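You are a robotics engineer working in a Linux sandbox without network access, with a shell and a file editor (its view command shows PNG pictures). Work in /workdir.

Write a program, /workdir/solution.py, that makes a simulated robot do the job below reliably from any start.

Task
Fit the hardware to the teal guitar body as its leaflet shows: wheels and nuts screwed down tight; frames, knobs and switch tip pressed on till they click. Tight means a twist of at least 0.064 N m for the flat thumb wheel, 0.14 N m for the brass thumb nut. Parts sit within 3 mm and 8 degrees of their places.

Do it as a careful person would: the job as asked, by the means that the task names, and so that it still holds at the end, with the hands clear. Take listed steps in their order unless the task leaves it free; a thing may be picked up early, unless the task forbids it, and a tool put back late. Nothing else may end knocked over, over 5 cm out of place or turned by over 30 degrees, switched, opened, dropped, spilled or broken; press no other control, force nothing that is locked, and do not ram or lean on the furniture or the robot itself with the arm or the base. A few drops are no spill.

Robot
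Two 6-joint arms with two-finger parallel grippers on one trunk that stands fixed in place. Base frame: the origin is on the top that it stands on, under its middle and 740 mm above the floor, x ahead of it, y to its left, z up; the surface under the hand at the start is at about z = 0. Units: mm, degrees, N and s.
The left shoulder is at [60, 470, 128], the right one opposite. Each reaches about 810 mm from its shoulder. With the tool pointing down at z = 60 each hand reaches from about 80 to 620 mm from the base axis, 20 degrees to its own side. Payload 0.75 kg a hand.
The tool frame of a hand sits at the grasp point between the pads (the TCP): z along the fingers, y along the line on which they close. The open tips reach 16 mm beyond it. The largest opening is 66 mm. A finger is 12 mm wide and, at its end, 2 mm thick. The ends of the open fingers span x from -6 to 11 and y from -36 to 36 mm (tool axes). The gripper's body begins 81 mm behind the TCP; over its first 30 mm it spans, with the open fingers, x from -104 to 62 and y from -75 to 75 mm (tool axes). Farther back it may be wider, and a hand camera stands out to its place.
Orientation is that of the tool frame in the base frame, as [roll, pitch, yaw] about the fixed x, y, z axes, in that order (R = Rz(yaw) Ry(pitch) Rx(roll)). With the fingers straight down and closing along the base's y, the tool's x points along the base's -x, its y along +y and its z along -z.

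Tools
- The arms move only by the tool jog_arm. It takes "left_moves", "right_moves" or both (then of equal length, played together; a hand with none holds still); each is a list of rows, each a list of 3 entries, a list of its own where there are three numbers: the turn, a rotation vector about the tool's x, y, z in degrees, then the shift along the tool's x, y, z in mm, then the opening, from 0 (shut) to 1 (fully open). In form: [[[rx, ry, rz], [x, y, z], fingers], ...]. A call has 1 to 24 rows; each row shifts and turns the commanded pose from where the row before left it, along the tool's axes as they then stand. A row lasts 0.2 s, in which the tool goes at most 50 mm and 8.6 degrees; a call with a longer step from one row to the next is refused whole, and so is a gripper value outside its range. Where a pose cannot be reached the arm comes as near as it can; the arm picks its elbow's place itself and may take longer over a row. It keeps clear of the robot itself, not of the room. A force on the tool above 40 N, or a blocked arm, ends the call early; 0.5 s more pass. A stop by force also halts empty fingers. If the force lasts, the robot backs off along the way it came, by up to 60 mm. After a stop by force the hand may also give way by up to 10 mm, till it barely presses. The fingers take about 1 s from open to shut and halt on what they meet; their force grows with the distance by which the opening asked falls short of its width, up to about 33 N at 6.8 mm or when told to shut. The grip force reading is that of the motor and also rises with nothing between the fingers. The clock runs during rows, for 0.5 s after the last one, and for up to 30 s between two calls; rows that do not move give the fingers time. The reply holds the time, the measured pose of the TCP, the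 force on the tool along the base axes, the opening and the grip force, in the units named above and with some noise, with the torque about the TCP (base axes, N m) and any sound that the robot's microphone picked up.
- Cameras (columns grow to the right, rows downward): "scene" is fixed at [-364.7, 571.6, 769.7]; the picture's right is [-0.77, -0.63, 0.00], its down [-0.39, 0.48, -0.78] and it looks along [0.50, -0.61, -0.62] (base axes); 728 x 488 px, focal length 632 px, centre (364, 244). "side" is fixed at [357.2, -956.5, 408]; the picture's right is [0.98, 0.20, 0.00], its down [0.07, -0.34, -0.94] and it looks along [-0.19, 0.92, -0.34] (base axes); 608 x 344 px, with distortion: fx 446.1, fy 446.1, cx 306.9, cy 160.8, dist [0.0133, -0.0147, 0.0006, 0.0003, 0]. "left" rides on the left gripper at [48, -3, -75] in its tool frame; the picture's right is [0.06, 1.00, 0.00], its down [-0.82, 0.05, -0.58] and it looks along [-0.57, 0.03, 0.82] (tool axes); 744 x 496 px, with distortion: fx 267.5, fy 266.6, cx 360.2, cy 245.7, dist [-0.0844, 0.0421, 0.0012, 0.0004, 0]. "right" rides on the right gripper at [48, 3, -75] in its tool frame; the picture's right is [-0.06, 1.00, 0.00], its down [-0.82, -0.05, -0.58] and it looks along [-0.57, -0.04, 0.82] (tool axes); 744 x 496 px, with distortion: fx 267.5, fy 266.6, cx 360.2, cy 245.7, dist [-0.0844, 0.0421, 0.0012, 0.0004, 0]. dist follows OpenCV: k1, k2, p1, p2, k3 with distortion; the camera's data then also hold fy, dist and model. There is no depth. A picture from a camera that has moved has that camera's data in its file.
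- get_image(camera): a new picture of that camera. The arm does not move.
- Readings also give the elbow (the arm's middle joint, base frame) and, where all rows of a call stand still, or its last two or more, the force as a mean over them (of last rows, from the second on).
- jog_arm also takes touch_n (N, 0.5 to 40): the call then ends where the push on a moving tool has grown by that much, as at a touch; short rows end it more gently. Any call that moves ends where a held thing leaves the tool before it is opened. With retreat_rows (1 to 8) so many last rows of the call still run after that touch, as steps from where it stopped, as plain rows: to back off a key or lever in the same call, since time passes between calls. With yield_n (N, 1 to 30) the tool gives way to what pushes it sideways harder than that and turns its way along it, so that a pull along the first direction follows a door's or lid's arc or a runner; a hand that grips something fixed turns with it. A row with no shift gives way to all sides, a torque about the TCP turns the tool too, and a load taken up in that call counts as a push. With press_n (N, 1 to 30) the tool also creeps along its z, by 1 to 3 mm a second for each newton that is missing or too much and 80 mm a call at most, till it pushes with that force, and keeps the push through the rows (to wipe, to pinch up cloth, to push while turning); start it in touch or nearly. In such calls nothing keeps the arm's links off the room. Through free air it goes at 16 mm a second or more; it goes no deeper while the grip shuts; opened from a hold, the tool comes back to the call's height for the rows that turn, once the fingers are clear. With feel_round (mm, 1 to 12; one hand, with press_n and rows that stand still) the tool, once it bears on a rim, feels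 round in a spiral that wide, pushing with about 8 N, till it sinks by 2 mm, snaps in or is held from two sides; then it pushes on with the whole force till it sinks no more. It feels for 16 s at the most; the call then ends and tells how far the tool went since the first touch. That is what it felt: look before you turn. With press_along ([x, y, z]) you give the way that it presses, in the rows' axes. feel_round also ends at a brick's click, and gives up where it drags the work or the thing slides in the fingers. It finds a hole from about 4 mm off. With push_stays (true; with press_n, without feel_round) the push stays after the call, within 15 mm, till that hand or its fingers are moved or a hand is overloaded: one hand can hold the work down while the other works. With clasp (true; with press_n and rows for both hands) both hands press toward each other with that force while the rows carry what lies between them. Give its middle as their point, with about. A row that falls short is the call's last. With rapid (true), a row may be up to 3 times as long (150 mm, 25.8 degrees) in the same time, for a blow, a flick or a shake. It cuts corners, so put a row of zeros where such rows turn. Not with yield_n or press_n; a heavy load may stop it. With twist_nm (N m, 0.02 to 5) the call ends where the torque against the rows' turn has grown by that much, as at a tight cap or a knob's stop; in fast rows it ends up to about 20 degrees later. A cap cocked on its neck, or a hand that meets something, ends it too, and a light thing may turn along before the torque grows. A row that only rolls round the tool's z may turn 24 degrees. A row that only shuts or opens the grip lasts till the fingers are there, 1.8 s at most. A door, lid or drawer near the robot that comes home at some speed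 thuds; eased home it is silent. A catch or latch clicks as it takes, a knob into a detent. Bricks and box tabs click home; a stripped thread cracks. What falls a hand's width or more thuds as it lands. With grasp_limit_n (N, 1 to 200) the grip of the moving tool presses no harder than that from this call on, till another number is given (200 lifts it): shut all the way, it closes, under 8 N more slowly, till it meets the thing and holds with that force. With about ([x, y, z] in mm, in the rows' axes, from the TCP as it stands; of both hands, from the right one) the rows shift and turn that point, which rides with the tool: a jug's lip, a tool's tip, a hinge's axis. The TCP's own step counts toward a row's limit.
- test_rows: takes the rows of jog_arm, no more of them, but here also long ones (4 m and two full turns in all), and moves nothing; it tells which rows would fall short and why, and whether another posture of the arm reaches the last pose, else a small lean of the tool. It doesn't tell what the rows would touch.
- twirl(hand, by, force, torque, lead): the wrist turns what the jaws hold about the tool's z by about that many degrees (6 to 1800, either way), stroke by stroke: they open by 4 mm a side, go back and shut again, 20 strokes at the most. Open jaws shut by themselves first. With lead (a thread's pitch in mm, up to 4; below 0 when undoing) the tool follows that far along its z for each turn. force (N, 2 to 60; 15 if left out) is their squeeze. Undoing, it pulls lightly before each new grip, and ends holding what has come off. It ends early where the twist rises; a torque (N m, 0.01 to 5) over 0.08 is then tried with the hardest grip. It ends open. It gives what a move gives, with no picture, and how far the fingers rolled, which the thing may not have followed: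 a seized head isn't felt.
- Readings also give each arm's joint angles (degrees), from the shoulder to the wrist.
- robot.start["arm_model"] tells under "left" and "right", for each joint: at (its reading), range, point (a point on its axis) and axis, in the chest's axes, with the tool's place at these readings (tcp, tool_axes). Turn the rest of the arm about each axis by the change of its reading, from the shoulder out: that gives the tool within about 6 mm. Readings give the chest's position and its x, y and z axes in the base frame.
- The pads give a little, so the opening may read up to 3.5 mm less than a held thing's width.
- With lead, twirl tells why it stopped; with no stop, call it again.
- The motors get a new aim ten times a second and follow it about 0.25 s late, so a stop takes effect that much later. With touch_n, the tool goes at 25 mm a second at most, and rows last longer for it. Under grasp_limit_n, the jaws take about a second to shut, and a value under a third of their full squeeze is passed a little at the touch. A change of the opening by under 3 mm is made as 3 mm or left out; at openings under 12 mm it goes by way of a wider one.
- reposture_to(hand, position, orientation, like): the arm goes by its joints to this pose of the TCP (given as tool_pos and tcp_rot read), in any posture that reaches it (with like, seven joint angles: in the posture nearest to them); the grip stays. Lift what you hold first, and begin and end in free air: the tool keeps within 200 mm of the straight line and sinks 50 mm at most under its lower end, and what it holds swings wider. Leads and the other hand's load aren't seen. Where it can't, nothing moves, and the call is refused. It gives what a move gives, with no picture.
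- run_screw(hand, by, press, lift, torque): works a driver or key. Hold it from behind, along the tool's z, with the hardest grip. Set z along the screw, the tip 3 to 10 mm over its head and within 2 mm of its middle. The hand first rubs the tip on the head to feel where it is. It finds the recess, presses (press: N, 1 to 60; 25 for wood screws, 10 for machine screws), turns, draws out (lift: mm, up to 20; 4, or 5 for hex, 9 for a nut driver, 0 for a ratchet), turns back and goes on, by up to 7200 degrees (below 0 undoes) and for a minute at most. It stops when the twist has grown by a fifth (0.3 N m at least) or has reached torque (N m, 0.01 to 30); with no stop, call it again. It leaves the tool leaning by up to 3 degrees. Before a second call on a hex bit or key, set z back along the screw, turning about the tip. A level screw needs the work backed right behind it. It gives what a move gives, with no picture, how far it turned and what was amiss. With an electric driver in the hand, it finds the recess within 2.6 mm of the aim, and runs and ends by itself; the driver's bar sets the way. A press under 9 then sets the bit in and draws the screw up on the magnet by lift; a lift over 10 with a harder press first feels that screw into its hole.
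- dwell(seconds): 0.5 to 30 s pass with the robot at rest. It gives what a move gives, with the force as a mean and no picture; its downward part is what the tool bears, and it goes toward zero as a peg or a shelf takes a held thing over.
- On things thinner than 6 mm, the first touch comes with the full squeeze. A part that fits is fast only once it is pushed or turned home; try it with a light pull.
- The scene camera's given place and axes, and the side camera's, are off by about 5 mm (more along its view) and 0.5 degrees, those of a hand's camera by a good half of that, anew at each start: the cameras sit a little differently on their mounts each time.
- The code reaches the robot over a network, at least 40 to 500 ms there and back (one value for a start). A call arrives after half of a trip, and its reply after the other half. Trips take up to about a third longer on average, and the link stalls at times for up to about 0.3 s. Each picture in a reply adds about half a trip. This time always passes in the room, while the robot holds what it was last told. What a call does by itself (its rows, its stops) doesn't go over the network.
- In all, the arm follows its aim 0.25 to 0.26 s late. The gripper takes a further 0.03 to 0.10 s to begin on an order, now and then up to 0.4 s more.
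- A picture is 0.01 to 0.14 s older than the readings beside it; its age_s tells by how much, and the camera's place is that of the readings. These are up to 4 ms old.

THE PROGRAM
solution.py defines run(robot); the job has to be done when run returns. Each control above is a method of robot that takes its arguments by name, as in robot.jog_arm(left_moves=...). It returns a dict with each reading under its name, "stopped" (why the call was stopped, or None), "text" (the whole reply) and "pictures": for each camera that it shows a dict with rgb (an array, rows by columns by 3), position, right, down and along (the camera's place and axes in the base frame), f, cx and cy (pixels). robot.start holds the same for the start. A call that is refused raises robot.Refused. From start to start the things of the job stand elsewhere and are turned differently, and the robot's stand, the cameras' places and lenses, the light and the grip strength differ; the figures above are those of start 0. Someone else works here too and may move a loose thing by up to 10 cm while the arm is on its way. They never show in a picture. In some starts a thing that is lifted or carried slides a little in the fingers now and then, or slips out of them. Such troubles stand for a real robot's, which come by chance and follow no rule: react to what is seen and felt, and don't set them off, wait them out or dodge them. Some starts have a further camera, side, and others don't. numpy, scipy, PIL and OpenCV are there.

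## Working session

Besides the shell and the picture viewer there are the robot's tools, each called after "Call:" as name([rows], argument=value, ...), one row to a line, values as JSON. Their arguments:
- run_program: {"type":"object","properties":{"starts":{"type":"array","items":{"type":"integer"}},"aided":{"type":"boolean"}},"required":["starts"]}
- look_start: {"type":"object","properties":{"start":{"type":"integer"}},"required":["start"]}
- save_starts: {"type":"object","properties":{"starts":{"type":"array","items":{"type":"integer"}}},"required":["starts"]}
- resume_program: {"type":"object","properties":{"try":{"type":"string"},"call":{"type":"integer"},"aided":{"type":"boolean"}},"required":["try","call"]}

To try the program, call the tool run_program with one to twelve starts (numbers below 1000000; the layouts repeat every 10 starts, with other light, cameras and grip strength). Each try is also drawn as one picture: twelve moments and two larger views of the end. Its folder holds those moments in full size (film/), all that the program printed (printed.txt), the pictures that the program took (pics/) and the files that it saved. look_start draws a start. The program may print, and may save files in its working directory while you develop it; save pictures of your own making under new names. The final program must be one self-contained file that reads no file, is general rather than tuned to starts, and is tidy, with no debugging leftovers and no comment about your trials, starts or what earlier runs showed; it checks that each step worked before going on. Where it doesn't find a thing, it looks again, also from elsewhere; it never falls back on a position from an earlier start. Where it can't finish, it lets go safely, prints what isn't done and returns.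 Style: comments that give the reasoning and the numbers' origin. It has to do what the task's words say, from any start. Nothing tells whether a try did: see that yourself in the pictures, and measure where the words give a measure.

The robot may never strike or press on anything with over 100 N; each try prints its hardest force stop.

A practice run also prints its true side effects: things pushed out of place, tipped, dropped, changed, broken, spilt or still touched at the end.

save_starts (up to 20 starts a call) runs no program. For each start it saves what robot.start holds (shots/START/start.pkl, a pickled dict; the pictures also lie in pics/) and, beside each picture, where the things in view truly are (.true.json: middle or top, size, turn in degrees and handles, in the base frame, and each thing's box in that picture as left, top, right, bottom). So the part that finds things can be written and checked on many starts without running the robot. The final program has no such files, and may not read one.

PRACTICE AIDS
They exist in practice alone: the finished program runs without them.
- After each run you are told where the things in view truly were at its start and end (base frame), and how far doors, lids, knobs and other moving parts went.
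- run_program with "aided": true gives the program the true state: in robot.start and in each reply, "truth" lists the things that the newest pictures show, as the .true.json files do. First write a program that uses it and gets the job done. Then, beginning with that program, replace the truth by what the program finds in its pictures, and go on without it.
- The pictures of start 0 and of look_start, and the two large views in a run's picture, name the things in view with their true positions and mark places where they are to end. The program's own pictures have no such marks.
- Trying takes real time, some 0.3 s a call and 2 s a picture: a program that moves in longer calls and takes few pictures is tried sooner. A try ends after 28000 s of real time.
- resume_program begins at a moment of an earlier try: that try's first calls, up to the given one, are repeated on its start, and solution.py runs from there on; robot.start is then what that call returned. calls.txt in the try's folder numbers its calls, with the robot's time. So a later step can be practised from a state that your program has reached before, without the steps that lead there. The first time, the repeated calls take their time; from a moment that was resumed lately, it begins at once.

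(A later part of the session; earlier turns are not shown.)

```bash
cd /workdir && cat src/1_base.py src/2_shapes.py src/3_models.py
```

```text
"""Fit the hardware to the guitar body, in the order of its leaflet.

Units are mm, N and radians; poses are 4x4 matrices in the base frame.
"""
import re
from collections import namedtuple
from copy import copy
from functools import cached_property, lru_cache

import cv2
import numpy as np
from scipy.interpolate import CubicSpline
from scipy.spatial.transform import Rotation

DEG = np.pi / 180
inv = np.linalg.inv
norm = np.linalg.norm


# ---------------------------------------------------------------- poses

def pose(rotation=None, position=(0, 0, 0)):
    T = np.eye(4)
    if rotation is not None:
        T[:3, :3] = rotation
    T[:3, 3] = position
    return T


def shift(x=0.0, y=0.0, z=0.0):
    return pose(None, (x, y, z))


def turn(axis, angle):
    """Rotation about the x, y or z axis (0, 1, 2)."""
    i, j = (axis + 1) % 3, (axis + 2) % 3
    T = np.eye(4)
    T[i, i] = T[j, j] = np.cos(angle)
    T[j, i] = np.sin(angle)
    T[i, j] = -T[j, i]
    return T


def from_vector(v):
    """Pose from a shift and a rotation vector."""
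    return pose(cv2.Rodrigues(np.array(v[3:], float))[0], v[:3])


def to_vector(T):
    return np.r_[T[:3, 3], Rotation.from_matrix(T[:3, :3]).as_rotvec()]


def apply(T, points):
    return np.asarray(points, float) @ T[:3, :3].T + T[:3, 3]


def wrap(angle, period=2 * np.pi):
    return (angle + period / 2) % period - period / 2


def heading(T):
    return np.arctan2(T[1, 0], T[0, 0])


def lean(T):
    """Angle between a pose's z axis and straight up."""
    return np.arccos(np.clip(T[2, 2], -1, 1))


def standing(x, y, z, yaw=0.0):
    return shift(x, y, z) @ turn(2, yaw)


DOWN = turn(1, np.pi)   # fingers down, closing along y, camera on the robot's side


# ---------------------------------------------------------------- shapes

def along_edges(corners, z, step=2.0, closed=True):
    """Points on a polygon's sides, clear of its corners, and the sides' directions."""
    corners = np.array(corners, float)
    ends = np.roll(corners, -1, 0)
    points, directions = [], []
    for a, b in list(zip(corners, ends))[:None if closed else -1]:
        n = max(2, int(norm(b - a) / step))
        points.append(a + (np.arange(n)[:, None] + 1) / (n + 1) * (b - a))
        directions.append(np.tile((b - a) / norm(b - a), (n, 1)))
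    points, directions = np.vstack(points), np.vstack(directions)
    return np.c_[points, np.full(len(points), z)], np.c_[directions, np.zeros(len(points))]


def along_circle(radius, z, at=(0, 0)):
    a = np.linspace(0, 2 * np.pi, int(np.clip(4 * radius, 14, 48)), endpoint=False)
    return (np.c_[at[0] + radius * np.cos(a), at[1] + radius * np.sin(a), 0 * a + z],
            np.c_[-np.sin(a), np.cos(a), 0 * a])


def rectangle(width, length, at=(0, 0)):
    return np.array([(-1, -1), (1, -1), (1, 1), (-1, 1)]) * (width / 2, length / 2) + at


def facing(eye, z):
    """1 if the eye looks down on a level face, -1 if up; 0 if it sees the face as one line, within 5 degrees."""
    return np.sign(eye[2] - z) * (abs(eye[2] - z) > 0.087 * norm(eye[:2]))


class Solid:
    """An upright convex column from z0 to z1: the base of Cylinder and Prism.

    edges names those that show in a picture: "top", "foot" and "sides".
    """

    def contour(self, eye):
        for name, (points, directions), faces_eye in (("top", self.top, facing(eye, self.z1) > 0),
                                                      ("foot", self.foot, facing(eye, self.z0) < 0)):
            if name in self.edges:
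                outward = np.c_[directions[:, 1], -directions[:, 0]]
                keep = faces_eye | ((outward * (eye[:2] - points[:, :2])).sum(1) > 0)
                yield points[keep], directions[keep]
        n = int((self.z1 - self.z0) / 1.6) - 1
        if "sides" in self.edges and n > 1:
            for a, b in self.uprights(eye):
                a, b = np.r_[a, self.z0], np.r_[b, self.z1]
                yield np.linspace(a, b, n + 2)[1:-1], np.tile((b - a) / norm(b - a), (n, 1))

    def hides(self, points, eye, margin):
        """Which points have this solid, grown by margin, between them and the eye."""
        ray = eye - points
        rise = np.where(np.abs(ray[:, 2]) < 1e-6, 1e-6, ray[:, 2])
        a, b = (self.z0 - margin - points[:, 2]) / rise, (self.z1 + margin - points[:, 2]) / rise
        enter, leave = np.maximum(np.minimum(a, b), 0), np.minimum(np.maximum(a, b), 1)
        return (enter < leave) & self.crossed(points[:, :2], ray[:, :2], enter, leave, margin)


class Cylinder(Solid):
    def __init__(self, radius, z0, z1, at=(0, 0), edges="top foot sides", top_radius=None):
        self.radius, self.top_radius = radius, top_radius or radius
        self.z0, self.z1, self.at, self.edges = z0, z1, np.array(at, float), edges
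        self.top, self.foot = along_circle(self.top_radius, z1, at), along_circle(radius, z0, at)

    def uprights(self, eye):
        off = eye[:2] - self.at
        widening = (self.top_radius - self.radius) / (self.z1 - self.z0)
        radius = self.radius + widening * (eye[2] - self.z0)
        if norm(off) < abs(radius) + 0.2 * abs(eye[2] - self.z1):   # seen end on
            return []
        a = np.arctan2(off[1], off[0]) + np.array([-1, 1]) * np.arccos(radius / norm(off))
        return [(self.at + self.radius * d, self.at + self.top_radius * d)
                for d in np.c_[np.cos(a), np.sin(a)]]

    def crossed(self, start, ray, enter, leave, margin):
        start = start - self.at
        t = np.clip(-(start * ray).sum(1) / ((ray * ray).sum(1) + 1e-9), enter, leave)
        return norm(start + t[:, None] * ray, axis=1) < self.top_radius + margin


class Cone(Cylinder):
    """The tapering end of a cylinder.  Its foot shows only where it is the outline."""

    def contour(self, eye):
        yield from super().contour(eye)
        points, directions = self.foot
        outward = (np.c_[directions[:, 1], -directions[:, 0]] * (eye - points)[:, :2]).sum(1)
        taper = (self.radius - self.top_radius) / (self.z1 - self.z0)
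        keep = (outward < 0) & (outward + taper * (eye[2] - self.z0) > 0)
        yield points[keep], directions[keep]


class Prism(Solid):
    def __init__(self, corners, z0, z1, edges="top foot sides"):
        self.corners, self.z0, self.z1, self.edges = np.array(corners, float), z0, z1, edges
        self.top, self.foot = along_edges(corners, z1), along_edges(corners, z0)
        side = np.roll(self.corners, -1, 0) - self.corners
        self.normals = np.c_[side[:, 1], -side[:, 0]] / norm(side, axis=1)[:, None]

    def uprights(self, eye):
        near = (self.normals * (eye[:2] - self.corners)).sum(1) > 0
        return [(corner, corner) for corner in self.corners[near != np.roll(near, 1)]]

    def crossed(self, start, ray, enter, leave, margin):
        room = (self.normals * self.corners).sum(1) + margin - start @ self.normals.T
        rate = ray @ self.normals.T
        t = room / np.where(np.abs(rate) < 1e-9, 1e-9, rate)
        enter = np.maximum(enter, np.where(rate < 0, t, -np.inf).max(1))
        return enter < np.minimum(leave, np.where(rate >= 0, t, np.inf).min(1))


class Shape:
    """Solids, plus lines drawn on faces that look up (marks) or down (undermarks)."""

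    def __init__(self, solids, marks=(), undermarks=()):
        self.solids, self.marks, self.undermarks = list(solids), list(marks), list(undermarks)

    def contour(self, eye, smallest=0):
        """Points on the edges that the eye can see, and the edges' directions."""
        lines = [line for solid in self.solids for line in solid.contour(eye)]
        lines += [line for line in self.marks if facing(eye, line[0][0, 2]) > 0]
        lines += [line for line in self.undermarks if facing(eye, line[0][0, 2]) < 0]
        lines = [line for line in lines if len(line[0]) and np.ptp(line[0], axis=0).max() > smallest]
        points, directions = (np.vstack(a) for a in zip(*lines))
        # Where an edge is foreshortened its points would pile up, so they are thinned out.
        length = norm(np.cross(directions, points - eye), axis=1) / norm(points - eye, axis=1)
        seen = (np.diff(np.floor(np.cumsum(np.minimum(1.2 * length, 1))), prepend=0) > 0)
        seen &= (length > 0.2) & ~self.hides(points, eye, -0.4)
        return points[seen], directions[seen]

    def hides(self, points, eye, margin):
        return np.any([solid.hides(points, eye, margin) for solid in self.solids], axis=0)


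class Assembly:
    """A shape with parts on it, which are given with their poses in its axes; below z = 0 they are sunk in.

    The parts have some play, so each joins in with a few edge points only.
    """

    def __init__(self, shape, parts):
        self.things = [(shape, np.eye(4))] + parts

    def contour(self, eye):
        lines = []
        for i, (shape, T) in enumerate(self.things):
            points, directions = shape.contour(apply(inv(T), eye))
            some = slice(None, None, len(points) // 24 + 1 if i else 1)
            lines.append((apply(T, points[some]), directions[some] @ T[:3, :3].T, 0 * points[some, 0] + i))
        points, directions, owners = map(np.concatenate, zip(*lines))
        seen = points[:, 2] > -0.5
        for i, (shape, T) in enumerate(self.things):
            seen &= (owners == i) | ~shape.hides(apply(inv(T), points), apply(inv(T), eye), 1.2)
        return points[seen], directions[seen]


# ---------------------------------------------------------------- the guitar
# All sizes were measured from hand-camera pictures.  The body's frame has its origin on the
# top face in the middle of the bridge cavity, y toward the neck and x toward the switch side.

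BODY_HEIGHT = 42.0
OUTLINE = [
    (-34.6, 185.3), (-36.2, 184.3), (-39, 177.2), (-43, 163.8), (-47, 156.2), (-54.8, 160.3),
    (-58.9, 168.2), (-63.6, 177.8), (-72.9, 189.7), (-100.9, 187.7), (-112.8, 175.1),
    (-117.9, 159.4), (-120.8, 138.4), (-117.4, 107.8), (-109.3, 86.2), (-105.9, 63),
    (-114.9, 36.9), (-129.1, 18.5), (-143.9, -7.4), (-152.2, -38.1), (-153.2, -61.2),
    (-152.1, -83.5), (-146.9, -116.1), (-131, -141.1), (-109.9, -157.2), (-83, -170.8),
    (-57.2, -169.1), (-42.7, -162.2), (-9.6, -146), (17.6, -144), (37.9, -150.5),
    (70.4, -164.4), (88.9, -170), (108.3, -165.6), (123.6, -151.7), (134.6, -139.8),
    (148.2, -112.5), (149.8, -88.4), (148.4, -63.8), (146.6, -34.9), (129.4, 16.6),
    (118.6, 32.6), (101.8, 60.8), (101.3, 89), (111.3, 110.2), (121, 130.7), (125.9, 161.9),
    (119.9, 192.9), (109.8, 214.8), (100.1, 222.8), (81.6, 224), (69.7, 214.5), (64.7, 201.1),
    (62.2, 191.3), (56.2, 177.1), (53, 174.6), (44.2, 178.4), (36.8, 185.8), (34.6, 187.9)]
NECK_POCKET = [(27.3, 186), (27.3, 127.8), (-27.3, 127.8), (-27.3, 186)]
NECK_CAVITY, BRIDGE_CAVITY = (0, 86), (0, 0)
CAVITY_DEPTH = 17.7
BRIDGE_POSTS = [(-37, -46), (37, -46)]
TAIL_STUDS = [(-41, -94), (41, -94)]
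POTS = [(-90, 10), (-110, -36), (-107, -85), (-83, -130)]   # from the neck to the tail
GUARD_PINS = [(-68, 70), (-74, 134)]
SWITCH = (90, 156)

Post = namedtuple("Post", "base_radius shoulder radius top")
BRIDGE_POST = Post(6.0, 4.5, 2.45, 23.2)
TAIL_STUD = Post(7.5, 3.6, 2.9, 24.4)
POT = Post(6.6, 2.5, 2.95, 12.2)
GUARD_PIN = Post(7.0, 7.5, 3.0, 13.3)
SWITCH_LEVER = Post(6.0, 7.5, 2.15, 18.6)


def body_outline(step):
    knots = np.r_[0, np.cumsum(norm(np.diff(OUTLINE, axis=0), axis=1))]
    curve, t = CubicSpline(knots, OUTLINE), np.arange(4, knots[-1] - 4, step)
    directions = curve(t, 1) / norm(curve(t, 1), axis=1)[:, None]
    return np.c_[curve(t), 0 * t], np.c_[directions, 0 * t]


def body_shape():
    marks = [body_outline(3.5), along_edges(NECK_POCKET, 0.0, 3.0, closed=False)]
    marks += [along_edges(rectangle(72, 40, at), 0.0, 3.0) for at in (NECK_CAVITY, BRIDGE_CAVITY)]
    solids = []
    for post, places in ((BRIDGE_POST, BRIDGE_POSTS), (TAIL_STUD, TAIL_STUDS), (POT, POTS),
                         (GUARD_PIN, GUARD_PINS), (SWITCH_LEVER, [SWITCH])):
        for at in places:
            # A base's wall mirrors the lacquer, so only its top rim makes a sure edge.
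            if post is POT:
                a = np.arange(6) * np.pi / 3
                corners = at + post.base_radius * np.c_[np.cos(a), np.sin(a)]
                solids.append(Prism(corners, 0, post.shoulder, edges="top"))
            else:
                solids.append(Cylinder(post.base_radius, 0, post.shoulder, at, edges="top"))
            solids.append(Cylinder(post.radius, post.shoulder, post.top - 0.6, at, edges="sides"))
    return Shape(solids, marks)


BODY = body_shape()


# ---------------------------------------------------------------- the parts
# A part's frame has its origin in the middle of its underside, z up and y along its length.

def washer_shape(radius, height, hole, edges="top foot sides"):
    return Shape([Cylinder(radius, 0, height, edges=edges)],
                 [along_circle(hole, height)], [along_circle(hole, 0)])


def plate_shape(corners, height, hole, holes, edges="top foot sides", marks=()):
    return Shape([Prism(corners, 0, height, edges)],
                 [along_circle(hole, height, at) for at in holes] + list(marks),
                 [along_circle(hole, 0, at) for at in holes])


def frame_shape():
    outer, inner, height = (47.2, 90), (39.6, 71.6), 9
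    bars = [Prism(rectangle(3.8, 90, (side * 21.7, 0)), 0, height, "") for side in (-1, 1)]
    bars += [Prism(rectangle(47.2, 9.2, (0, side * 40.4)), 0, height, "") for side in (-1, 1)]
    return Shape(bars, [along_edges(rectangle(*size), z)
                        for size in (outer, inner) for z in (0, height)])


POLES = Shape([Prism(rectangle(37.5, 69.6), 0, 34, "")],
              [along_circle(2.35, 34, (x, y)) for x in (-9, 9) for y in np.linspace(-25.4, 25.4, 6)])
PICKUP = Shape([Prism(rectangle(37.5, 69.6), 0, 34)], POLES.marks)
FRAME = frame_shape()
WHEEL = washer_shape(9.5, 6, 2.85)
NUT = washer_shape(9.5, 11.7, 3.2)
RING = washer_shape(17.4, 3, 6.45, "top")
BRIDGE = plate_shape(rectangle(13.7, 89.7), 11, 3.2, [(0, -37), (0, 37)])
TAILPIECE = plate_shape(rectangle(18.7, 103.7), 12, 3.7, [(0, -41), (0, 41)])
GUARD = plate_shape([(18.1, -50), (18.1, 50), (-10.9, 50), (-22.9, 35.7), (-13.1, -38), (-1.2, -50)],
                    3, 3.7, [(5.1, -30), (-0.9, 34)], "top")
KNOB = Shape([Cylinder(12.6, 0, 13), Cylinder(11, 13, 15.7, edges="top")], [], [along_circle(3.3, 0)])
TIP = Shape([Cylinder(6.3, 0, 16, edges="foot sides"),
             Cone(6.3, 16, 21, edges="top sides", top_radius=3.3)], [], [along_circle(2.3, 0)])

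# width lies between the jaws and grip is the pads' height over the underside.  spins counts the
# turns about z that leave a part the same; a round one is tried in 24.  colour is what tint()
# gives for it, clarity is the share of its edges that a close picture shows as a rule, and perch
# is its height over the board of its rack.
Kind = namedtuple("Kind", "name shape width length height grip spins colour clarity perch")
ROUND = 24
SILVER, BLACK, YELLOW = (0.4, 0.45), (-0.7, 0.45), (0.1, -0.6)
PICKGUARD = Kind("pickguard", GUARD, 36, 100, 3, 2, 1, SILVER, 0.95, 8)
BLACK_TAILPIECE = Kind("tailpiece", TAILPIECE, 18.7, 103.7, 12, 7.5, 2, BLACK, 0.85, 0)
SILVER_PICKUP = Kind("silver pickup", PICKUP, 37.5, 69.6, 34, 27, 2, SILVER, 0.7, 0)
BLACK_PICKUP = Kind("black pickup", PICKUP, 37.5, 69.6, 34, 27, 2, BLACK, 0.85, 0)
CREAM_FRAME = Kind("pickup frame", FRAME, 47.2, 90, 9, 7, 2, (-0.15, 0.05), 0.8, 0)
SILVER_BRIDGE = Kind("bridge", BRIDGE, 13.7, 89.7, 14, 7.5, 2, SILVER, 0.85, 0)
SWITCH_RING = Kind("switch ring", RING, 34.8, 34.8, 3, 3, ROUND, BLACK, 0.75, 8)
BLACK_KNOB = Kind("black knob", KNOB, 25.2, 25.2, 15.7, 7.5, ROUND, BLACK, 0.72, 0)
GOLD_KNOB = Kind("gold knob", KNOB, 25.2, 25.2, 15.7, 7.5, ROUND, YELLOW, 0.72, 0)
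THUMB_WHEEL = Kind("thumb wheel", WHEEL, 19, 19, 6, 4.5, ROUND, SILVER, 0.85, 6)
THUMB_NUT = Kind("thumb nut", NUT, 19, 19, 11.7, 7, ROUND, YELLOW, 0.9, 0)
SWITCH_TIP = Kind("switch tip", TIP, 12.6, 12.6, 21, 11, ROUND, (0.4, 0.25), 0.82, 0)
# Large things are sought first, as a small shape can match a piece of one.
KINDS = [PICKGUARD, BLACK_TAILPIECE, SILVER_PICKUP, BLACK_PICKUP, CREAM_FRAME, SILVER_BRIDGE,
         SWITCH_RING, BLACK_KNOB, GOLD_KNOB, THUMB_WHEEL, THUMB_NUT, SWITCH_TIP]

# A rack shows by its board.  That looks the same when turned round, so pegs are put at both ends.
BOARD = 6
WHEEL_RACK = Shape([Prism(rectangle(168, 105), 0, BOARD, "top")]
                   + [Cylinder(2.5, BOARD, 18, (x, y), "") for x in (-59, 0, 59) for y in (-27.5, 27.5)]
                   + [Cylinder(2.5, BOARD, 18, (x, 0), "") for x in (-57, 57)])
RING_RACK = Shape([Prism(rectangle(190, 52), 0, BOARD, "top"), Prism(rectangle(158, 16), BOARD, 13, "")])

# The leaflet's card has its origin in the middle of its foot and x up its face.
CARD_WIDTH, CARD_LENGTH, CARD_SLOPE = 420, 304, 60 * DEG
CARD = Shape([Prism(rectangle(CARD_LENGTH, CARD_WIDTH, (CARD_LENGTH / 2, 0)), -1, 0, "top")])


# ---------------------------------------------------------------- the leaflet's steps
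# Heights are of a part's underside over the body's top: entry where it first meets its post or
# cavity, rest where it stops without being pressed or turned, seat where it ends.

Step = namedtuple("Step", "kind at yaw entry rest seat finish")
ACROSS = np.pi / 2
STEPS = [
    Step(SILVER_PICKUP, NECK_CAVITY, ACROSS, 0, -CAVITY_DEPTH, -CAVITY_DEPTH, None),
    Step(BLACK_PICKUP, BRIDGE_CAVITY, ACROSS, 0, -CAVITY_DEPTH, -CAVITY_DEPTH, None),
    *[Step(CREAM_FRAME, at, ACROSS, 16.3, 1, 0, "press") for at in (NECK_CAVITY, BRIDGE_CAVITY)],
    *[Step(THUMB_WHEEL, at, 0, BRIDGE_POST.top, 7.5, 4.5, "screw") for at in BRIDGE_POSTS],
    Step(BLACK_TAILPIECE, (0, -94), ACROSS, TAIL_STUD.top, 3.6, 3.6, None),
    Step(SILVER_BRIDGE, (0, -46), ACROSS, BRIDGE_POST.top, 10.3, 10.3, None),
    *[Step(THUMB_NUT, at, 0, TAIL_STUD.top, 21.6, 15.6, "screw") for at in TAIL_STUDS],
    Step(SWITCH_RING, SWITCH, 0, SWITCH_LEVER.shoulder, 0, 0, None),
    Step(PICKGUARD, (-73.1, 100), 0, GUARD_PIN.top, 7.5, 7.5, None),
    Step(SWITCH_TIP, SWITCH, 0, SWITCH_LEVER.top, 8.3, 7.5, "press"),
    *[Step(BLACK_KNOB, at, 0, POT.top, 3.3, 2.5, "press") for at in POTS[2:]],
    *[Step(GOLD_KNOB, at, 0, POT.top, 3.3, 2.5, "press") for at in POTS[:2]]]
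```

```bash
cd /workdir && cat src/4_vision.py
```

```text
# ---------------------------------------------------------------- pictures

# Straight edges of one finger (start and end; tool axes, y counted from the fingertip's face).
FINGER_EDGES = np.array([
    [(7.9, 0.0, 16.28), (-0.88, -0.05, 16.22)], [(-1.35, 0.08, 15.36), (-25.45, 6.71, -51.95)],
    [(8.64, 1.61, 17.22), (18.67, 25.1, -34.39)], [(9.71, 7.21, -42.16), (6.06, 3.48, -18.22)],
    [(10.55, 6.88, -42.96), (17.04, 7.93, -49.88)], [(9.11, 8.28, -54.92), (-5.6, 7.38, -55.4)],
    [(25.19, 14.99, -43.3), (25.47, 20.58, -43.11)]])
# Two rings of points that together cover a finger as its camera sees it.
FINGER_COVER = [
    [(8, 0, 16.3), (8.5, 1.9, 16.3), (18.7, 25.1, -34.4), (25.2, 23, -43.2), (26, 30, -44),
     (30, 30, -54), (22, 34, -66), (-20, 30, -76), (-34, 9, -76), (-25.5, 6.7, -52), (-1.1, 0, 16.2)],
    [(25.2, 8, -43.2), (25.4, 26, -43.2), (22, 26, -60), (22, 8, -60)]]
EDGE_MIN = 0.015   # wood grain and shadow rims stay below this contrast per pixel


def lookup(image, uv):
    """An image's values at any array of (column, row) positions."""
    flat = np.asarray(uv, np.float32).reshape(-1, 2)
    rows = -(-len(flat) // 1024)    # remap wants a 2-D array of moderate size
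    grid = np.zeros((max(rows, 1) * 1024, 2), np.float32)
    grid[:len(flat)] = flat
    values = cv2.remap(image, grid.reshape(-1, 1024, 2), None, cv2.INTER_LINEAR,
                       borderMode=cv2.BORDER_REPLICATE)
    return values.reshape(-1, *image.shape[2:])[:len(flat)].reshape(uv.shape[:-1] + image.shape[2:])


class Picture:
    """A camera picture with the pose from which it was taken."""

    def __init__(self, data, camera=None):
        self.lens = data
        u, _, v = np.linalg.svd(np.array([data["right"], data["down"], data["along"]]).T)
        self.told = pose(u @ v, data["position"])
        self.camera = self.told if camera is None else camera
        self.free = np.zeros(data["rgb"].shape[:2], np.uint8)   # 255 where no finger is in the way
        self.free[4:-4, 4:-4] = 255

    def blurred(self, sigma):
        return cv2.GaussianBlur(self.lens["rgb"].astype(np.float32), (0, 0), sigma)

    @cached_property
    def fine(self):
        return self.blurred(0.7)

    @cached_property
    def soft(self):
        return self.blurred(3.0)

    @cached_property
    def grain(self):
        """The slope that the sensor's noise alone makes, which in the dark would pass for edges."""
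        fine = self.blurred(0.7)
        return 2.5 * np.median(np.abs(fine - cv2.GaussianBlur(fine, (0, 0), 1.2)).mean(2))

    def window(self, points, margin=40):
        """The piece of the picture round some points, which is quicker to work on than the whole."""
        uv, lens = self.pixels(points), self.lens
        left, top = (uv.min(0) - margin).clip(0).astype(int)
        right, bottom = (uv.max(0) + margin).astype(int)
        area = np.s_[top:bottom, left:right]
        piece = Picture(dict(lens, rgb=lens["rgb"][area], cx=lens["cx"] - left, cy=lens["cy"] - top),
                        self.camera)
        piece.grain, piece.free = self.grain, self.free[area]
        return piece

    def project(self, points):
        """Pixels of points given in the camera's axes."""
        lens = self.lens
        x, y = (points[..., i] / np.maximum(points[..., 2], 1e-3) for i in (0, 1))
        k1, k2, p1, p2, k3 = lens.get("dist", np.zeros(5))
        r = np.minimum(x * x + y * y, 9.0)
        s = 1 + r * (k1 + r * (k2 + r * k3))
        u = x * s + 2 * p1 * x * y + p2 * (r + 2 * x * x)
        v = y * s + p1 * (r + 2 * y * y) + 2 * p2 * x * y
        return np.stack([lens["f"] * u + lens["cx"], lens.get("fy", lens["f"]) * v + lens["cy"]],
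                        -1).clip(-5000, 5000)

    def pixels(self, points):
        return self.project(apply(inv(self.camera), points))

    def shows(self, uv):
        return lookup(self.free, uv) > 252

    def mask_fingers(self, mount, width):
        for ring in FINGER_COVER:
            ring = np.array(ring) + (0, width / 2, 0)
            ring = np.vstack([np.linspace(a, b, 6) for a, b in zip(ring, np.roll(ring, -1, 0))])
            for side in (-1, 1):
                points = apply(inv(mount), ring * (1, side, 1))
                points[:, 2] = np.maximum(points[:, 2], norm(points[:, :2], axis=1) / 2.5)
                polygon = [self.project(points).round().astype(np.int32)]
                cv2.fillPoly(self.free, polygon, 0)
                cv2.polylines(self.free, polygon, True, 0, 6)

    def across(self, points, directions):
        """Pixels of edge points (camera axes), and the picture's directions across the edges."""
        uv = self.project(points)
        t = self.project(points + 0.2 * directions) - uv
        t /= norm(t, axis=1)[:, None] + 1e-9
        return uv, np.c_[t[:, 1], -t[:, 0]]

    def find_edges(self, uv, normals, reach):
        """Distance along each normal to the likeliest edge within reach, and its contrast.

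        Contrast is what the fine picture's slope has over the soft one's: that keeps the
        sharp rims of things and drops the rims of shadows.  It is taken relative to the
        brightness, as black parts often lie in the hand's own shadow.
        """
        steps = np.arange(-reach - 1.5, reach + 1.51, 0.5)
        line = uv[:, None] + steps[None, :, None] * normals[:, None]
        aside = np.c_[-normals[:, 1], normals[:, 0]][:, None]
        fine = sum(lookup(self.fine, line + k * aside) for k in (-1, 0, 1)) / 3
        soft = lookup(self.soft, line)
        slope, soft_slope = (norm(a[:, 4:] - a[:, :-4], axis=2) / 2 for a in (fine, soft))
        contrast = (slope - soft_slope - self.grain) / (np.minimum(soft[:, 2:-2].mean(2), 70) + 12)
        before, here, after = slope[:, :-2], slope[:, 1:-1], slope[:, 2:]
        contrast = np.maximum(contrast[:, 1:-1], 0) * ((here >= before) & (here >= after))
        steps = steps[3:-3]
        merit = contrast / (contrast + 0.08) * np.exp(-0.5 * (steps / (0.8 * reach)) ** 2)
        best = np.arange(len(uv)), merit.argmax(1)
        peak = 0.25 * (before - after)[best] / np.minimum((before - 2 * here + after)[best], -1e-6)
        return steps[best[1]] + peak.clip(-0.5, 0.5), contrast[best]

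    @cached_property
    def edge_field(self):
        """Edge contrast with doubled direction angle, so that crossing edges cancel."""
        terms = []
        for image in (self.fine, self.soft):
            gx, gy = (cv2.Sobel(image, -1, *d, scale=1 / 8) for d in ((1, 0), (0, 1)))
            terms.append([cv2.transform(a, np.ones((1, 3))) for a in (gx * gx, gy * gy, gx * gy)])
        (xx, yy, xy), (soft_xx, soft_yy, _) = terms
        contrast = np.maximum(np.sqrt(xx + yy) - np.sqrt(soft_xx + soft_yy) - self.grain, 0)
        contrast /= np.minimum(self.soft.mean(2), 70) + 12
        weight = contrast / (contrast + 0.06) / (xx + yy + 1e-6) * (self.free > 0)
        return np.dstack([(xx - yy) * weight, 2 * xy * weight])

    def edge_rays(self):
        """For each pixel on an edge: the rays to its two ends (base axes), and its strength."""
        field, lens = self.edge_field, self.lens
        strength, angle = norm(field, axis=2), np.arctan2(field[..., 1], field[..., 0]) / 2
        slopes = [(3000 * strength * f(angle)).astype(np.int16) for f in (np.cos, np.sin)]
        at = np.nonzero(cv2.Canny(*slopes, 950, 1300, L2gradient=True))
        half = 0.5 * np.c_[-np.sin(angle[at]), np.cos(angle[at])]
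        uv = np.stack([np.c_[at[1], at[0]] + side * half for side in (-1, 1)], 1)
        matrix = np.array([[lens["f"], 0, lens["cx"]], [0, lens["fy"], lens["cy"]], [0, 0, 1]])
        rays = cv2.undistortPoints(uv.reshape(-1, 1, 2), matrix, np.array(lens["dist"], float))
        rays = np.dstack([rays.reshape(-1, 2, 2), np.ones((len(uv), 2))])
        return rays @ self.camera[:3, :3].T, strength[at]


Fit = namedtuple("Fit", "pose support count information")


def visible_edges(picture, shape, T, others=()):
    """The shape's edge points (its own axes) that the picture can show, with their directions.

    others are (shape, pose) of things that may stand in the way.
    """
    eye = picture.camera[:3, 3]
    points, directions = shape.contour(apply(inv(T), eye))
    seen = apply(inv(picture.camera) @ T, points)
    keep = (seen[:, 2] > 15) & picture.shows(picture.project(seen))
    points, directions = points[keep], directions[keep]
    for other, place in others:
        keep = ~other.hides(apply(inv(place) @ T, points), apply(inv(place), eye), 1.2)
        points, directions = points[keep], directions[keep]
    return points, directions


def fit(pictures, shape, start, spread, others=(), reaches=(4, 3, 2, 1.5), pivot=None, prior=None):
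    """Move a shape from the pose start till its edges lie on the edges in the pictures.

    spread is the doubt (3 shifts, 3 turns) in the pose prior, in the axes of pivot.  Support
    is the share of the shape's visible edge points that found an edge within a pixel.
    """
    prior = start if prior is None else prior
    pivot = prior if pivot is None else pivot
    T, weights = start, 1 / np.asarray(spread, float) ** 2
    for reach in reaches:
        jacobians, misses, trusts = [np.zeros((0, 6))], [np.zeros(0)], [np.zeros(0)]
        for picture in pictures:
            points, directions = visible_edges(picture, shape, T, others)
            to_camera = inv(picture.camera) @ T
            seen = apply(to_camera, points)
            uv, normals = picture.across(seen, directions @ to_camera[:3, :3].T)
            miss, contrast = picture.find_edges(uv, normals, reach)
            axes = (inv(picture.camera) @ pivot)[:3, :3].T
            rate = np.stack([((picture.project(seen + 0.01 * a) - uv) * normals).sum(1)
                             for a in axes], 1) / 0.01
            jacobians.append(np.c_[rate, np.cross(apply(inv(pivot) @ T, points), rate)])
            misses.append(miss)
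            trusts.append((contrast > EDGE_MIN) * contrast / (contrast + 0.04))
        J, miss, trust = np.vstack(jacobians), np.concatenate(misses), np.concatenate(trusts)
        moved, step = to_vector(inv(pivot) @ T @ inv(prior) @ pivot), np.zeros(6)
        for _ in range(4):
            # Neighbouring points err alike, so each counts as good to 1 px only.
            w = trust / (1 + ((miss - J @ step) / (0.35 * reach)) ** 2)
            information = J.T @ (w[:, None] * J)
            step = np.linalg.solve(information + np.diag(weights), J.T @ (w * miss) - weights * moved)
        T = pivot @ from_vector(step) @ inv(pivot) @ T
    hits = (trust > 0) & (np.abs(miss - J @ step) < 1.0)
    return Fit(T, hits.sum() / max(len(hits), 1), len(hits), information)


def grid(*ranges):
    """All combinations of steps, from (half width, step) for each axis."""
    axes = [np.arange(-int(half / step), int(half / step) + 1) * step for half, step in ranges]
    return np.stack(np.meshgrid(*axes, indexing="ij"), -1).reshape(-1, len(axes))


def search(pictures, shape, poses, offsets, blur=1.0, keep=3):
    """The best distinct placements among the poses shifted by the offsets (base axes)."""
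    fields = [cv2.GaussianBlur(picture.edge_field, (0, 0), blur) for picture in pictures]
    found = []
    for T in poses:
        score = np.zeros(len(offsets))
        for picture, field in zip(pictures, fields):
            points, directions = shape.contour(apply(inv(T), picture.camera[:3, 3]))
            every = max(1, len(points) // 70)
            to_camera = inv(picture.camera) @ T
            seen = apply(to_camera, points[::every])
            _, n = picture.across(seen, directions[::every] @ to_camera[:3, :3].T)
            uv = picture.project(seen[None] + (offsets @ picture.camera[:3, :3])[:, None])
            wanted = np.c_[n[:, 0] ** 2 - n[:, 1] ** 2, 2 * n[:, 0] * n[:, 1]]
            score += (lookup(field, uv) * wanted).sum(2).mean(1)
        for _ in range(keep):
            best = score.argmax()
            found.append((score[best], shift(*offsets[best]) @ T))
            score[norm(offsets - offsets[best], axis=1) < 3] = -1
    chosen = []
    for _, T in sorted(found, key=lambda f: -f[0]):
        steps = [to_vector(inv(other) @ T) for other in chosen]
        if all(norm(s[:3]) > 2.5 or norm(s[3:]) > 8 * DEG for s in steps):
            chosen.append(T)
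        if len(chosen) == keep:
            break
    return chosen


class Fingers:
    """Both fingers' edges, as a shape in the tool's axes."""

    def __init__(self, width):
        lines = [(np.linspace(0.15, 0.85, n)[:, None] * (b - a) + a + (0, width / 2, 0),
                  np.tile((b - a) / norm(b - a), (n, 1)))
                 for (a, b), n in zip(FINGER_EDGES, (8, 24, 18, 6, 5, 6, 5))]
        self.lines = [np.vstack([a, a * (1, -1, 1)]) for a in map(np.vstack, zip(*lines))]

    def contour(self, eye):
        return self.lines


def find_mount(data, told, width):
    """The camera's true pose on its hand, from where the open fingers show in a picture."""
    picture, fingers = Picture(data, told), Fingers(width)
    spread = [2.5] * 3 + [0.25 * DEG] * 3
    fits = [fit([picture], fingers, T, spread, reaches=(6, 4, 3, 2, 1.5), prior=np.eye(4),
                pivot=shift(*told[:3, 3]))
            for T in search([picture], fingers, [np.eye(4)], grid(*[(7, 0.7)] * 3), blur=2.0)]
    best = max(fits, key=lambda f: f.support)
    return inv(best.pose) @ told, best.support


def search_body(picture):
    """Rough poses of the body: its outline has teal on the inside and none outside."""
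    red, green, blue = cv2.split(picture.soft)
    teal = ((np.minimum(green, blue + 0.15 * green) - red) / (green + 15) / 0.25).clip(0, 1)
    teal = cv2.GaussianBlur((teal - 0.4) * (picture.free > 0), (0, 0), 2)
    floor = np.c_[grid((480, 4), (480, 4)), np.full(241 * 241, BODY_HEIGHT)] + (330, 0, 0)
    seen = apply(inv(picture.camera), floor)
    plan = (lookup(teal, picture.project(seen)) * (seen[:, 2] > 30)).reshape(241, 241)
    found = []
    for yaw in np.arange(-40, 41, 2.5) * DEG:
        ring = apply(turn(2, yaw), body_outline(6.0)[0])[:, 1::-1] / 4 + 70
        inside = cv2.fillPoly(np.zeros((141, 141), np.float32), [ring.round().astype(np.int32)], 1)
        pattern = 2 * inside - cv2.dilate(inside, np.ones((13, 13)))
        score = cv2.filter2D(plan.astype(np.float32), -1, pattern, borderType=cv2.BORDER_CONSTANT)
        found.append((score.max(), standing(*floor[score.argmax()], yaw)))
    return max(found, key=lambda f: f[0])[1]
```

```bash
cd /workdir && cat src/5_arm.py
```

```text
# ---------------------------------------------------------------- arms

# Link lengths and joint ranges are those of robot.start["arm_model"].  The first joint's range
# is narrower: test_rows reports the robot's own body in the way beyond 76 degrees.
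UPPER_ARM, ELBOW_OFFSET, FOREARM, HAND = 300.0, 59.55, 300.0, 199.7
JOINT_AXES = (2, 1, 1, 0, 1, 0)
JOINT_RANGES = np.array([(-76, -104, 14, -175, 5, -175), (76, 70, 178, 175, 126, 175)]) * DEG
LINKS = [np.eye(4), np.eye(4), shift(ELBOW_OFFSET, 0, UPPER_ARM) @ turn(1, -np.pi / 2),
         shift(FOREARM), np.eye(4), np.eye(4)]
FLANGE = shift(HAND) @ turn(1, np.pi / 2)
# Friction lets each joint trail its aim by about this much (measured by turning back).
FRICTION = np.array([0.25, 0.5, 0.45, 0.15, 0.2, 0.2]) * DEG
# Motor torque for each radian that a joint trails its aim, in N mm (from the force readings).
STIFFNESS = np.array([43, 265, 227, 10.4, 37, 10.4]) * 1000
FULL_OPENING = 66.0
PAD = np.array([3.0, 0.0, 12.2])   # the middle of the fingertips' gripping faces, in tool axes
SAG = 2.0                          # a hand that is shaken loose settles this far below its aim


class Trouble(Exception):
    """A step did not work; the message says what was seen or felt."""

    weight = 1   # how many attempts it uses up


class Stuck(Trouble):
    """All that the program knows has been tried, so that going on is of little use."""

    weight = 5


class NoWay(Trouble):
    """The hand cannot get to where it is wanted; nothing has moved."""


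def between(A, B, count):
    """Poses on the straight way from A to B, without A."""
    spin = to_vector(inv(A) @ B)[3:]
    return [pose((A @ from_vector(np.r_[0, 0, 0, s * spin]))[:3, :3],
                 A[:3, 3] + s * (B[:3, 3] - A[:3, 3])) for s in np.arange(1, count + 1) / count]


class Arm:
    """One arm with its camera.

    The motors' readings are off from the true angles by offsets, which the Survey finds.
    Poses that go in and out of this class are true ones.  q holds the angles as read, and
    aim the angles of the commanded pose, which no reading tells and which is kept track of.
    """

    def __init__(self, robot, side, sounds):
        self.robot, self.side = robot, side
        self.sounds = sounds   # what the microphone has picked up, whichever arm moved
        start = robot.start
        self.shoulder = np.add(start["arm_model"][side]["point"][1], start["chest position"])
        self.offsets = np.zeros(6)
        self.opening = FULL_OPENING
        self.take_readings(robot.dwell(seconds=0.5))
        self.aim = self.q
        self.mount = self.told_mount = inv(self.tool) @ Picture(self.snap()).told

    def frames(self, q):
        """The frames of the six joints, then the tool's."""
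        frames = [shift(*self.shoulder)]
        for link, axis, angle in zip(LINKS, JOINT_AXES, q):
            frames.append(frames[-1] @ link @ turn(axis, angle))
        return frames[1:] + [frames[-1] @ FLANGE]

    def forward(self, q):
        return self.frames(q)[-1]

    def inverse(self, T):
        """Joint angles with the elbow up, for a pose or an array of poses.

        Beyond its reach the arm is stretched toward the pose, with the elbow out of its range.
        """
        x, y, z, tool = (T[..., :3, i] for i in range(4))
        wrist = tool - HAND * z - self.shoulder
        upper, bend = np.hypot(UPPER_ARM, ELBOW_OFFSET), np.arctan2(ELBOW_OFFSET, UPPER_ARM)
        d = np.clip(norm(wrist, axis=-1), 10, upper + FOREARM - 1e-6)
        at_shoulder = np.arccos((upper ** 2 + d ** 2 - FOREARM ** 2) / (2 * upper * d))
        at_elbow = np.arccos((upper ** 2 + FOREARM ** 2 - d ** 2) / (2 * upper * FOREARM))
        q1 = np.arctan2(wrist[..., 1], wrist[..., 0])
        q2 = np.arctan2(norm(wrist[..., :2], axis=-1), wrist[..., 2]) - at_shoulder - bend
        q3 = np.pi - at_elbow + bend
        dip = q2 + q3 - np.pi / 2
        ahead = np.stack([np.cos(q1) * np.cos(dip), np.sin(q1) * np.cos(dip), -np.sin(dip)], -1)
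        aside = np.stack([-np.sin(q1), np.cos(q1), 0 * q1], -1)
        under = np.cross(aside, ahead)
        return np.stack([q1, q2, q3, np.arctan2((aside * z).sum(-1), (under * z).sum(-1)),
                         np.arccos((ahead * z).sum(-1).clip(-1, 1)),
                         np.arctan2((ahead * y).sum(-1), -(ahead * x).sum(-1))], -1)

    def angles(self, T):
        """The readings at which the tool is truly at T."""
        return self.inverse(T) - self.offsets

    def reaches(self, T, margin=1 * DEG):
        q = self.angles(T)
        return np.all((q > JOINT_RANGES[0] + margin) & (q < JOINT_RANGES[1] - margin), axis=-1)

    @property
    def tool(self):
        return self.forward(self.q + self.offsets)

    def take_readings(self, reply):
        read = {key[len(self.side) + 1:]: value for key, value in reply.items()
                if key.startswith(self.side + "_")}
        rotation = Rotation.from_euler("xyz", read["tcp_rot"], degrees=True).as_matrix()
        self.q = self.inverse(pose(rotation, read["tool_pos"]))
        self.width = read["width"]
        self.force = np.array(read.get("mean force", read["force"]))
        self.twist = -np.dot(read["moment"], rotation[:, 2])
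        self.stopped = reply["stopped"]
        self.sounds += [str(reply["heard"])] if reply.get("heard") else []

    def rows(self, aims):
        """Rows that take the commanded pose from the first of these angles through the others."""
        poses = [self.forward(aim) for aim in aims]
        steps = [to_vector(inv(A) @ B) for A, B in zip(poses, poses[1:])]
        return [[list(s[3:] / DEG), list(s[:3]), self.opening / FULL_OPENING] for s in steps]

    def send(self, rows, aim, **options):
        """One call, which ends at aim unless it is stopped; a stop that was not asked for raises."""
        try:
            reply = self.robot.jog_arm(**{self.side + "_moves": rows}, **options)
        except self.robot.Refused as refusal:
            raise Trouble(f"a move was refused ({refusal})") from None
        self.take_readings(reply)
        self.aim = self.q if self.stopped else aim
        if self.stopped and (set(options) <= {"about"} or "left the tool" in self.stopped):
            raise Trouble(self.stopped.split(";")[0])
        if "out of reach" in reply["text"]:
            self.reset()
            raise Trouble("the arm cannot get there")

    def reset(self):
        """Command the pose that the arm has, when it is no longer known what is commanded."""
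        T = self.forward(self.q)
        orientation = Rotation.from_matrix(T[:3, :3]).as_euler("xyz", degrees=True)
        before = self.tool   #D
        try:
            self.take_readings(self.robot.reposture_to(
                hand=self.side, position=list(T[:3, 3]), orientation=list(orientation),
                like=list(np.insert(self.q / DEG, 2, 0))))
        except self.robot.Refused:
            self.send(self.rows([self.aim] * 9), self.aim, yield_n=1)
        note('reset', self.miss(before), self.force)   #D
        self.aim = self.q

    def split(self, a, b, pace):
        """Even steps from the angles a to b, of at most pace mm and 7.5 degrees at the tool."""
        rows = np.array([row[:2] for row in self.rows(np.linspace(a, b, 2 + int(np.abs(b - a).max() * 6)))])
        count = len(rows) * (norm(rows, axis=2) / (7.5, pace)).max()
        return list(np.linspace(a, b, int(count) + 2)[1:])

    def play(self, aims, rest=1, pace=42.0):
        steps = [self.aim]
        for aim in aims:
            steps += self.split(steps[-1], aim, pace)
        steps += steps[-1:] * rest
        for first in range(0, len(steps) - 1, 24):
            piece = steps[first:first + 25]
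            self.send(self.rows(piece), piece[-1])

    def follow(self, poses, touching=False, pace=42.0):
        """Go through the poses, with all joints turning evenly from one to the next.

        A joint that turns back stands still till its aim has crossed the friction, so the
        aim is put ahead of it; only by a part for small turns, or the arm hunts to and fro.
        """
        aims, q, lead = [], self.q, self.aim - self.q
        for goal in map(self.angles, poses):
            lead = np.clip(lead + 2 * (goal - q), -FRICTION, FRICTION)
            aims.append(goal + lead)
            q = goal
        self.play(aims, pace=pace)
        if not touching:
            # In free air no joint trails by more than its friction, which corrects the record.
            resting = np.clip(self.aim - self.q, -FRICTION, FRICTION)
            self.aim = self.q + np.where(np.abs(lead) < FRICTION, resting, lead)

    def line(self, T, pace=20.0, start=None):
        start = self.tool if start is None else start
        return between(start, T, int(norm(T[:3, 3] - start[:3, 3]) / pace) + 1)

    def move(self, T, pace=20.0, touching=False):
        self.follow(self.line(T, pace), touching)

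    def miss(self, T):
        """Where the fingertips are, from where they would be at T (base axes)."""
        return apply(self.tool, PAD) - apply(T, PAD)

    def ease(self, T, heights=(14, 7, 0), tolerance=1.3, run_up=16):
        """Come down to T in steps.

        A joint at rest breaks loose with a jump of 0.2 to 0.4 degrees, so nudging to and fro
        is no use.  Steps in one direction keep the joints sliding, each makes up for the
        last one's miss, and a poor landing is tried again from above.
        """
        for height in heights:
            self.move(shift(z=height) @ T)
            if self.miss(T)[2] > height + 3 and self.force[2] > 8:
                raise Trouble("the hand met something on its way down")
        for slack in (0, 0.3, 0.6):
            if norm(self.miss(T)) < tolerance + slack:
                break
            self.follow([shift(z=run_up * h) @ T for h in (0.5, 1, 1, 0.67, 0.33, 0)])

    def levers(self, T):
        """How the fingertips move for a turn of each joint (one row for each)."""
        frames = np.array(self.frames(self.inverse(T)))
        return np.cross(frames[range(6), :3, JOINT_AXES], apply(T, PAD) - frames[:6, :3, 3])

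    def push(self, T, force):
        """Bear straight down with this force on what holds the fingertips at about T.

        The joints are unequally soft, so a pose commanded straight below would also push
        sideways, hard enough to slide the guitar.  Here each joint gets just its own share.
        """
        lead = -force * self.levers(T)[:, 2] / STIFFNESS
        self.play([self.angles(shift(z=SAG) @ T) + lead + np.clip(lead, -FRICTION, FRICTION)], rest=3, pace=6)

    def relax(self):
        """Aim at where the arm is, so that it neither pushes nor springs when the fingers open."""
        self.play([self.angles(shift(z=SAG) @ self.tool)], pace=10)

    def tug(self):
        """Pull up too lightly to shift the guitar; whether the hand comes free."""
        start = self.tool
        for force in (4, 7):
            self.push(start, -force)
            note('pull', force, self.miss(start), self.force)   #D
            if self.miss(start)[2] > 1.5:
                return True
            if self.force[2] < -6:
                break
        self.relax()
        return False

    def lower(self, T, depth):
        """Sink along the vertical through T, to depth below it or till the hand bears on something.

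        Returns how far below T it got.
        """
        levers = self.levers(T)
        stiffness = inv(levers.T @ (levers / STIFFNESS[:, None]))
        step = np.clip(9 / norm(stiffness[:, 2]), 2.5, 7)   # makes about 9 N if it is blocked
        sunk = -self.miss(T)[2]
        while sunk < depth:
            before = sunk
            # Friction can swallow a step or a push, so they grow till the reading shows that the
            # hand bears.  Only then is it a push, which in free air would swing the hand aside.
            for steps in (1, 1.7, 2.4):
                self.move(shift(z=-before - steps * step) @ T, touching=True)
                if -self.miss(T)[2] > before + step / 2 or self.force[2] > 5:
                    break
            for force in (7, 10, 13):
                if -self.miss(T)[2] > before + step / 2 or (force > 7 and self.force[2] > 6.5):
                    break
                self.push(self.tool, force)
            sunk = -self.miss(T)[2]
            note('    lower %.1f' % step, self.miss(T), self.force)   #D
            if sunk < before + 1.2 or norm(self.miss(T)[:2]) > 4:   # it rests, or it slides off something
                break
            if sunk > 2:
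                T = shift(*self.miss(T)[:2]) @ T
        return sunk

    def feel(self):
        """Rub a held part round on the rim that it rests on, so that it finds the hole."""
        self.send(self.rows([self.aim] * 11), self.aim, press_n=5, feel_round=3,
                  press_along=list(-self.tool[2, :3]))
        if not self.stopped:    # a search that runs out leaves the command a centimetre off
            self.reset()

    def roll(self, angle, x, **options):
        """Turn about the line along the fingers that lies at this tool x; False if stopped."""
        count = int(abs(angle) * max(1 / (24 * DEG), abs(x) / 1.8)) + 1   # a quick roll may shift 2 mm a row
        rows = [[[0, 0, step / DEG], [0, 0, 0], self.opening / FULL_OPENING]
                for step in [angle / count] * count + [0]]
        aim = self.inverse(self.forward(self.aim) @ shift(x) @ turn(2, angle) @ shift(-x))
        self.send(rows, aim, about=[x, 0, 0], **options)
        return not self.stopped

    def set_fingers(self, opening):
        self.opening = float(np.clip(opening, 0, FULL_OPENING))
        self.play([], rest=2 + int(abs(self.opening - self.width) / 12))

    def allows(self, T):
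        """Whether the arm can come down to T, and a little farther, without meeting the robot itself."""
        over = shift(z=30) @ T
        way = [self.aim, *np.linspace(self.angles(shift(z=20) @ self.tool), self.angles(over), 12),
               self.angles(shift(z=-5) @ T)]
        return "robot's" not in self.robot.test_rows(**{self.side + "_moves": self.rows(way)})["text"]

    def snap(self):
        return self.robot.get_image(camera=self.side)["pictures"][self.side]

    def look(self):
        picture = Picture(self.snap())
        picture.arm, picture.q = self, self.inverse(picture.told @ inv(self.told_mount))
        self.locate(picture)
        picture.mask_fingers(self.mount, self.width)
        return picture

    def locate(self, picture):
        picture.tool = self.forward(picture.q + self.offsets)
        picture.camera = picture.tool @ self.mount


class Survey:
    """The body's pose and both arms' joint offsets, from all pictures of the body so far."""

    # Doubts before any picture: the body lies level on its mat; the readings are some degrees off.
    BODY_DOUBT = [100, 100, 1.0, 0.05 * DEG, 0.05 * DEG, 1]
    OFFSET_DOUBT = [1.5 * DEG] * 6
    # What constant offsets leave unexplained in a picture's pose.
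    SCATTER = np.diag(np.square([0.3] * 3 + [0.1 * DEG] * 3))

    def __init__(self, arms, body):
        self.arms, self.body, self.sights = arms, body, []

    def add(self, arm, picture, found):
        """Take in a fit of the body, made with the body as its pivot."""
        weight = inv(inv(found.information + 1e-6 * np.eye(6)) + self.SCATTER)
        self.sights.append((arm, picture.q, arm.mount @ inv(picture.camera) @ found.pose, weight))
        for _ in range(2):
            self.improve()

    def improve(self):
        level = standing(*self.body[:2, 3], BODY_HEIGHT, heading(self.body))
        normal = np.diag(1 / np.r_[self.BODY_DOUBT, self.OFFSET_DOUBT * len(self.arms)] ** 2)
        gradient = normal @ np.concatenate([to_vector(inv(level) @ self.body)]
                                           + [arm.offsets for arm in self.arms])
        to_body = inv(self.body)
        for arm, q, seen, weight in self.sights:
            frames = to_body @ np.array(arm.frames(q + arm.offsets))
            axes, first = frames[range(6), :3, JOINT_AXES], 6 + 6 * self.arms.index(arm)
            J = np.zeros((6, len(normal)))
            J[:, :6] = -np.eye(6)
            J[:, first:first + 6] = np.c_[np.cross(frames[:6, :3, 3], axes), axes].T
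            normal += J.T @ weight @ J
            gradient += J.T @ weight @ to_vector(frames[6] @ seen)
        step = -np.linalg.solve(normal, gradient).reshape(-1, 6)
        self.body = self.body @ from_vector(step[0])
        for arm, change in zip(self.arms, step[1:]):
            arm.offsets = arm.offsets + change
```

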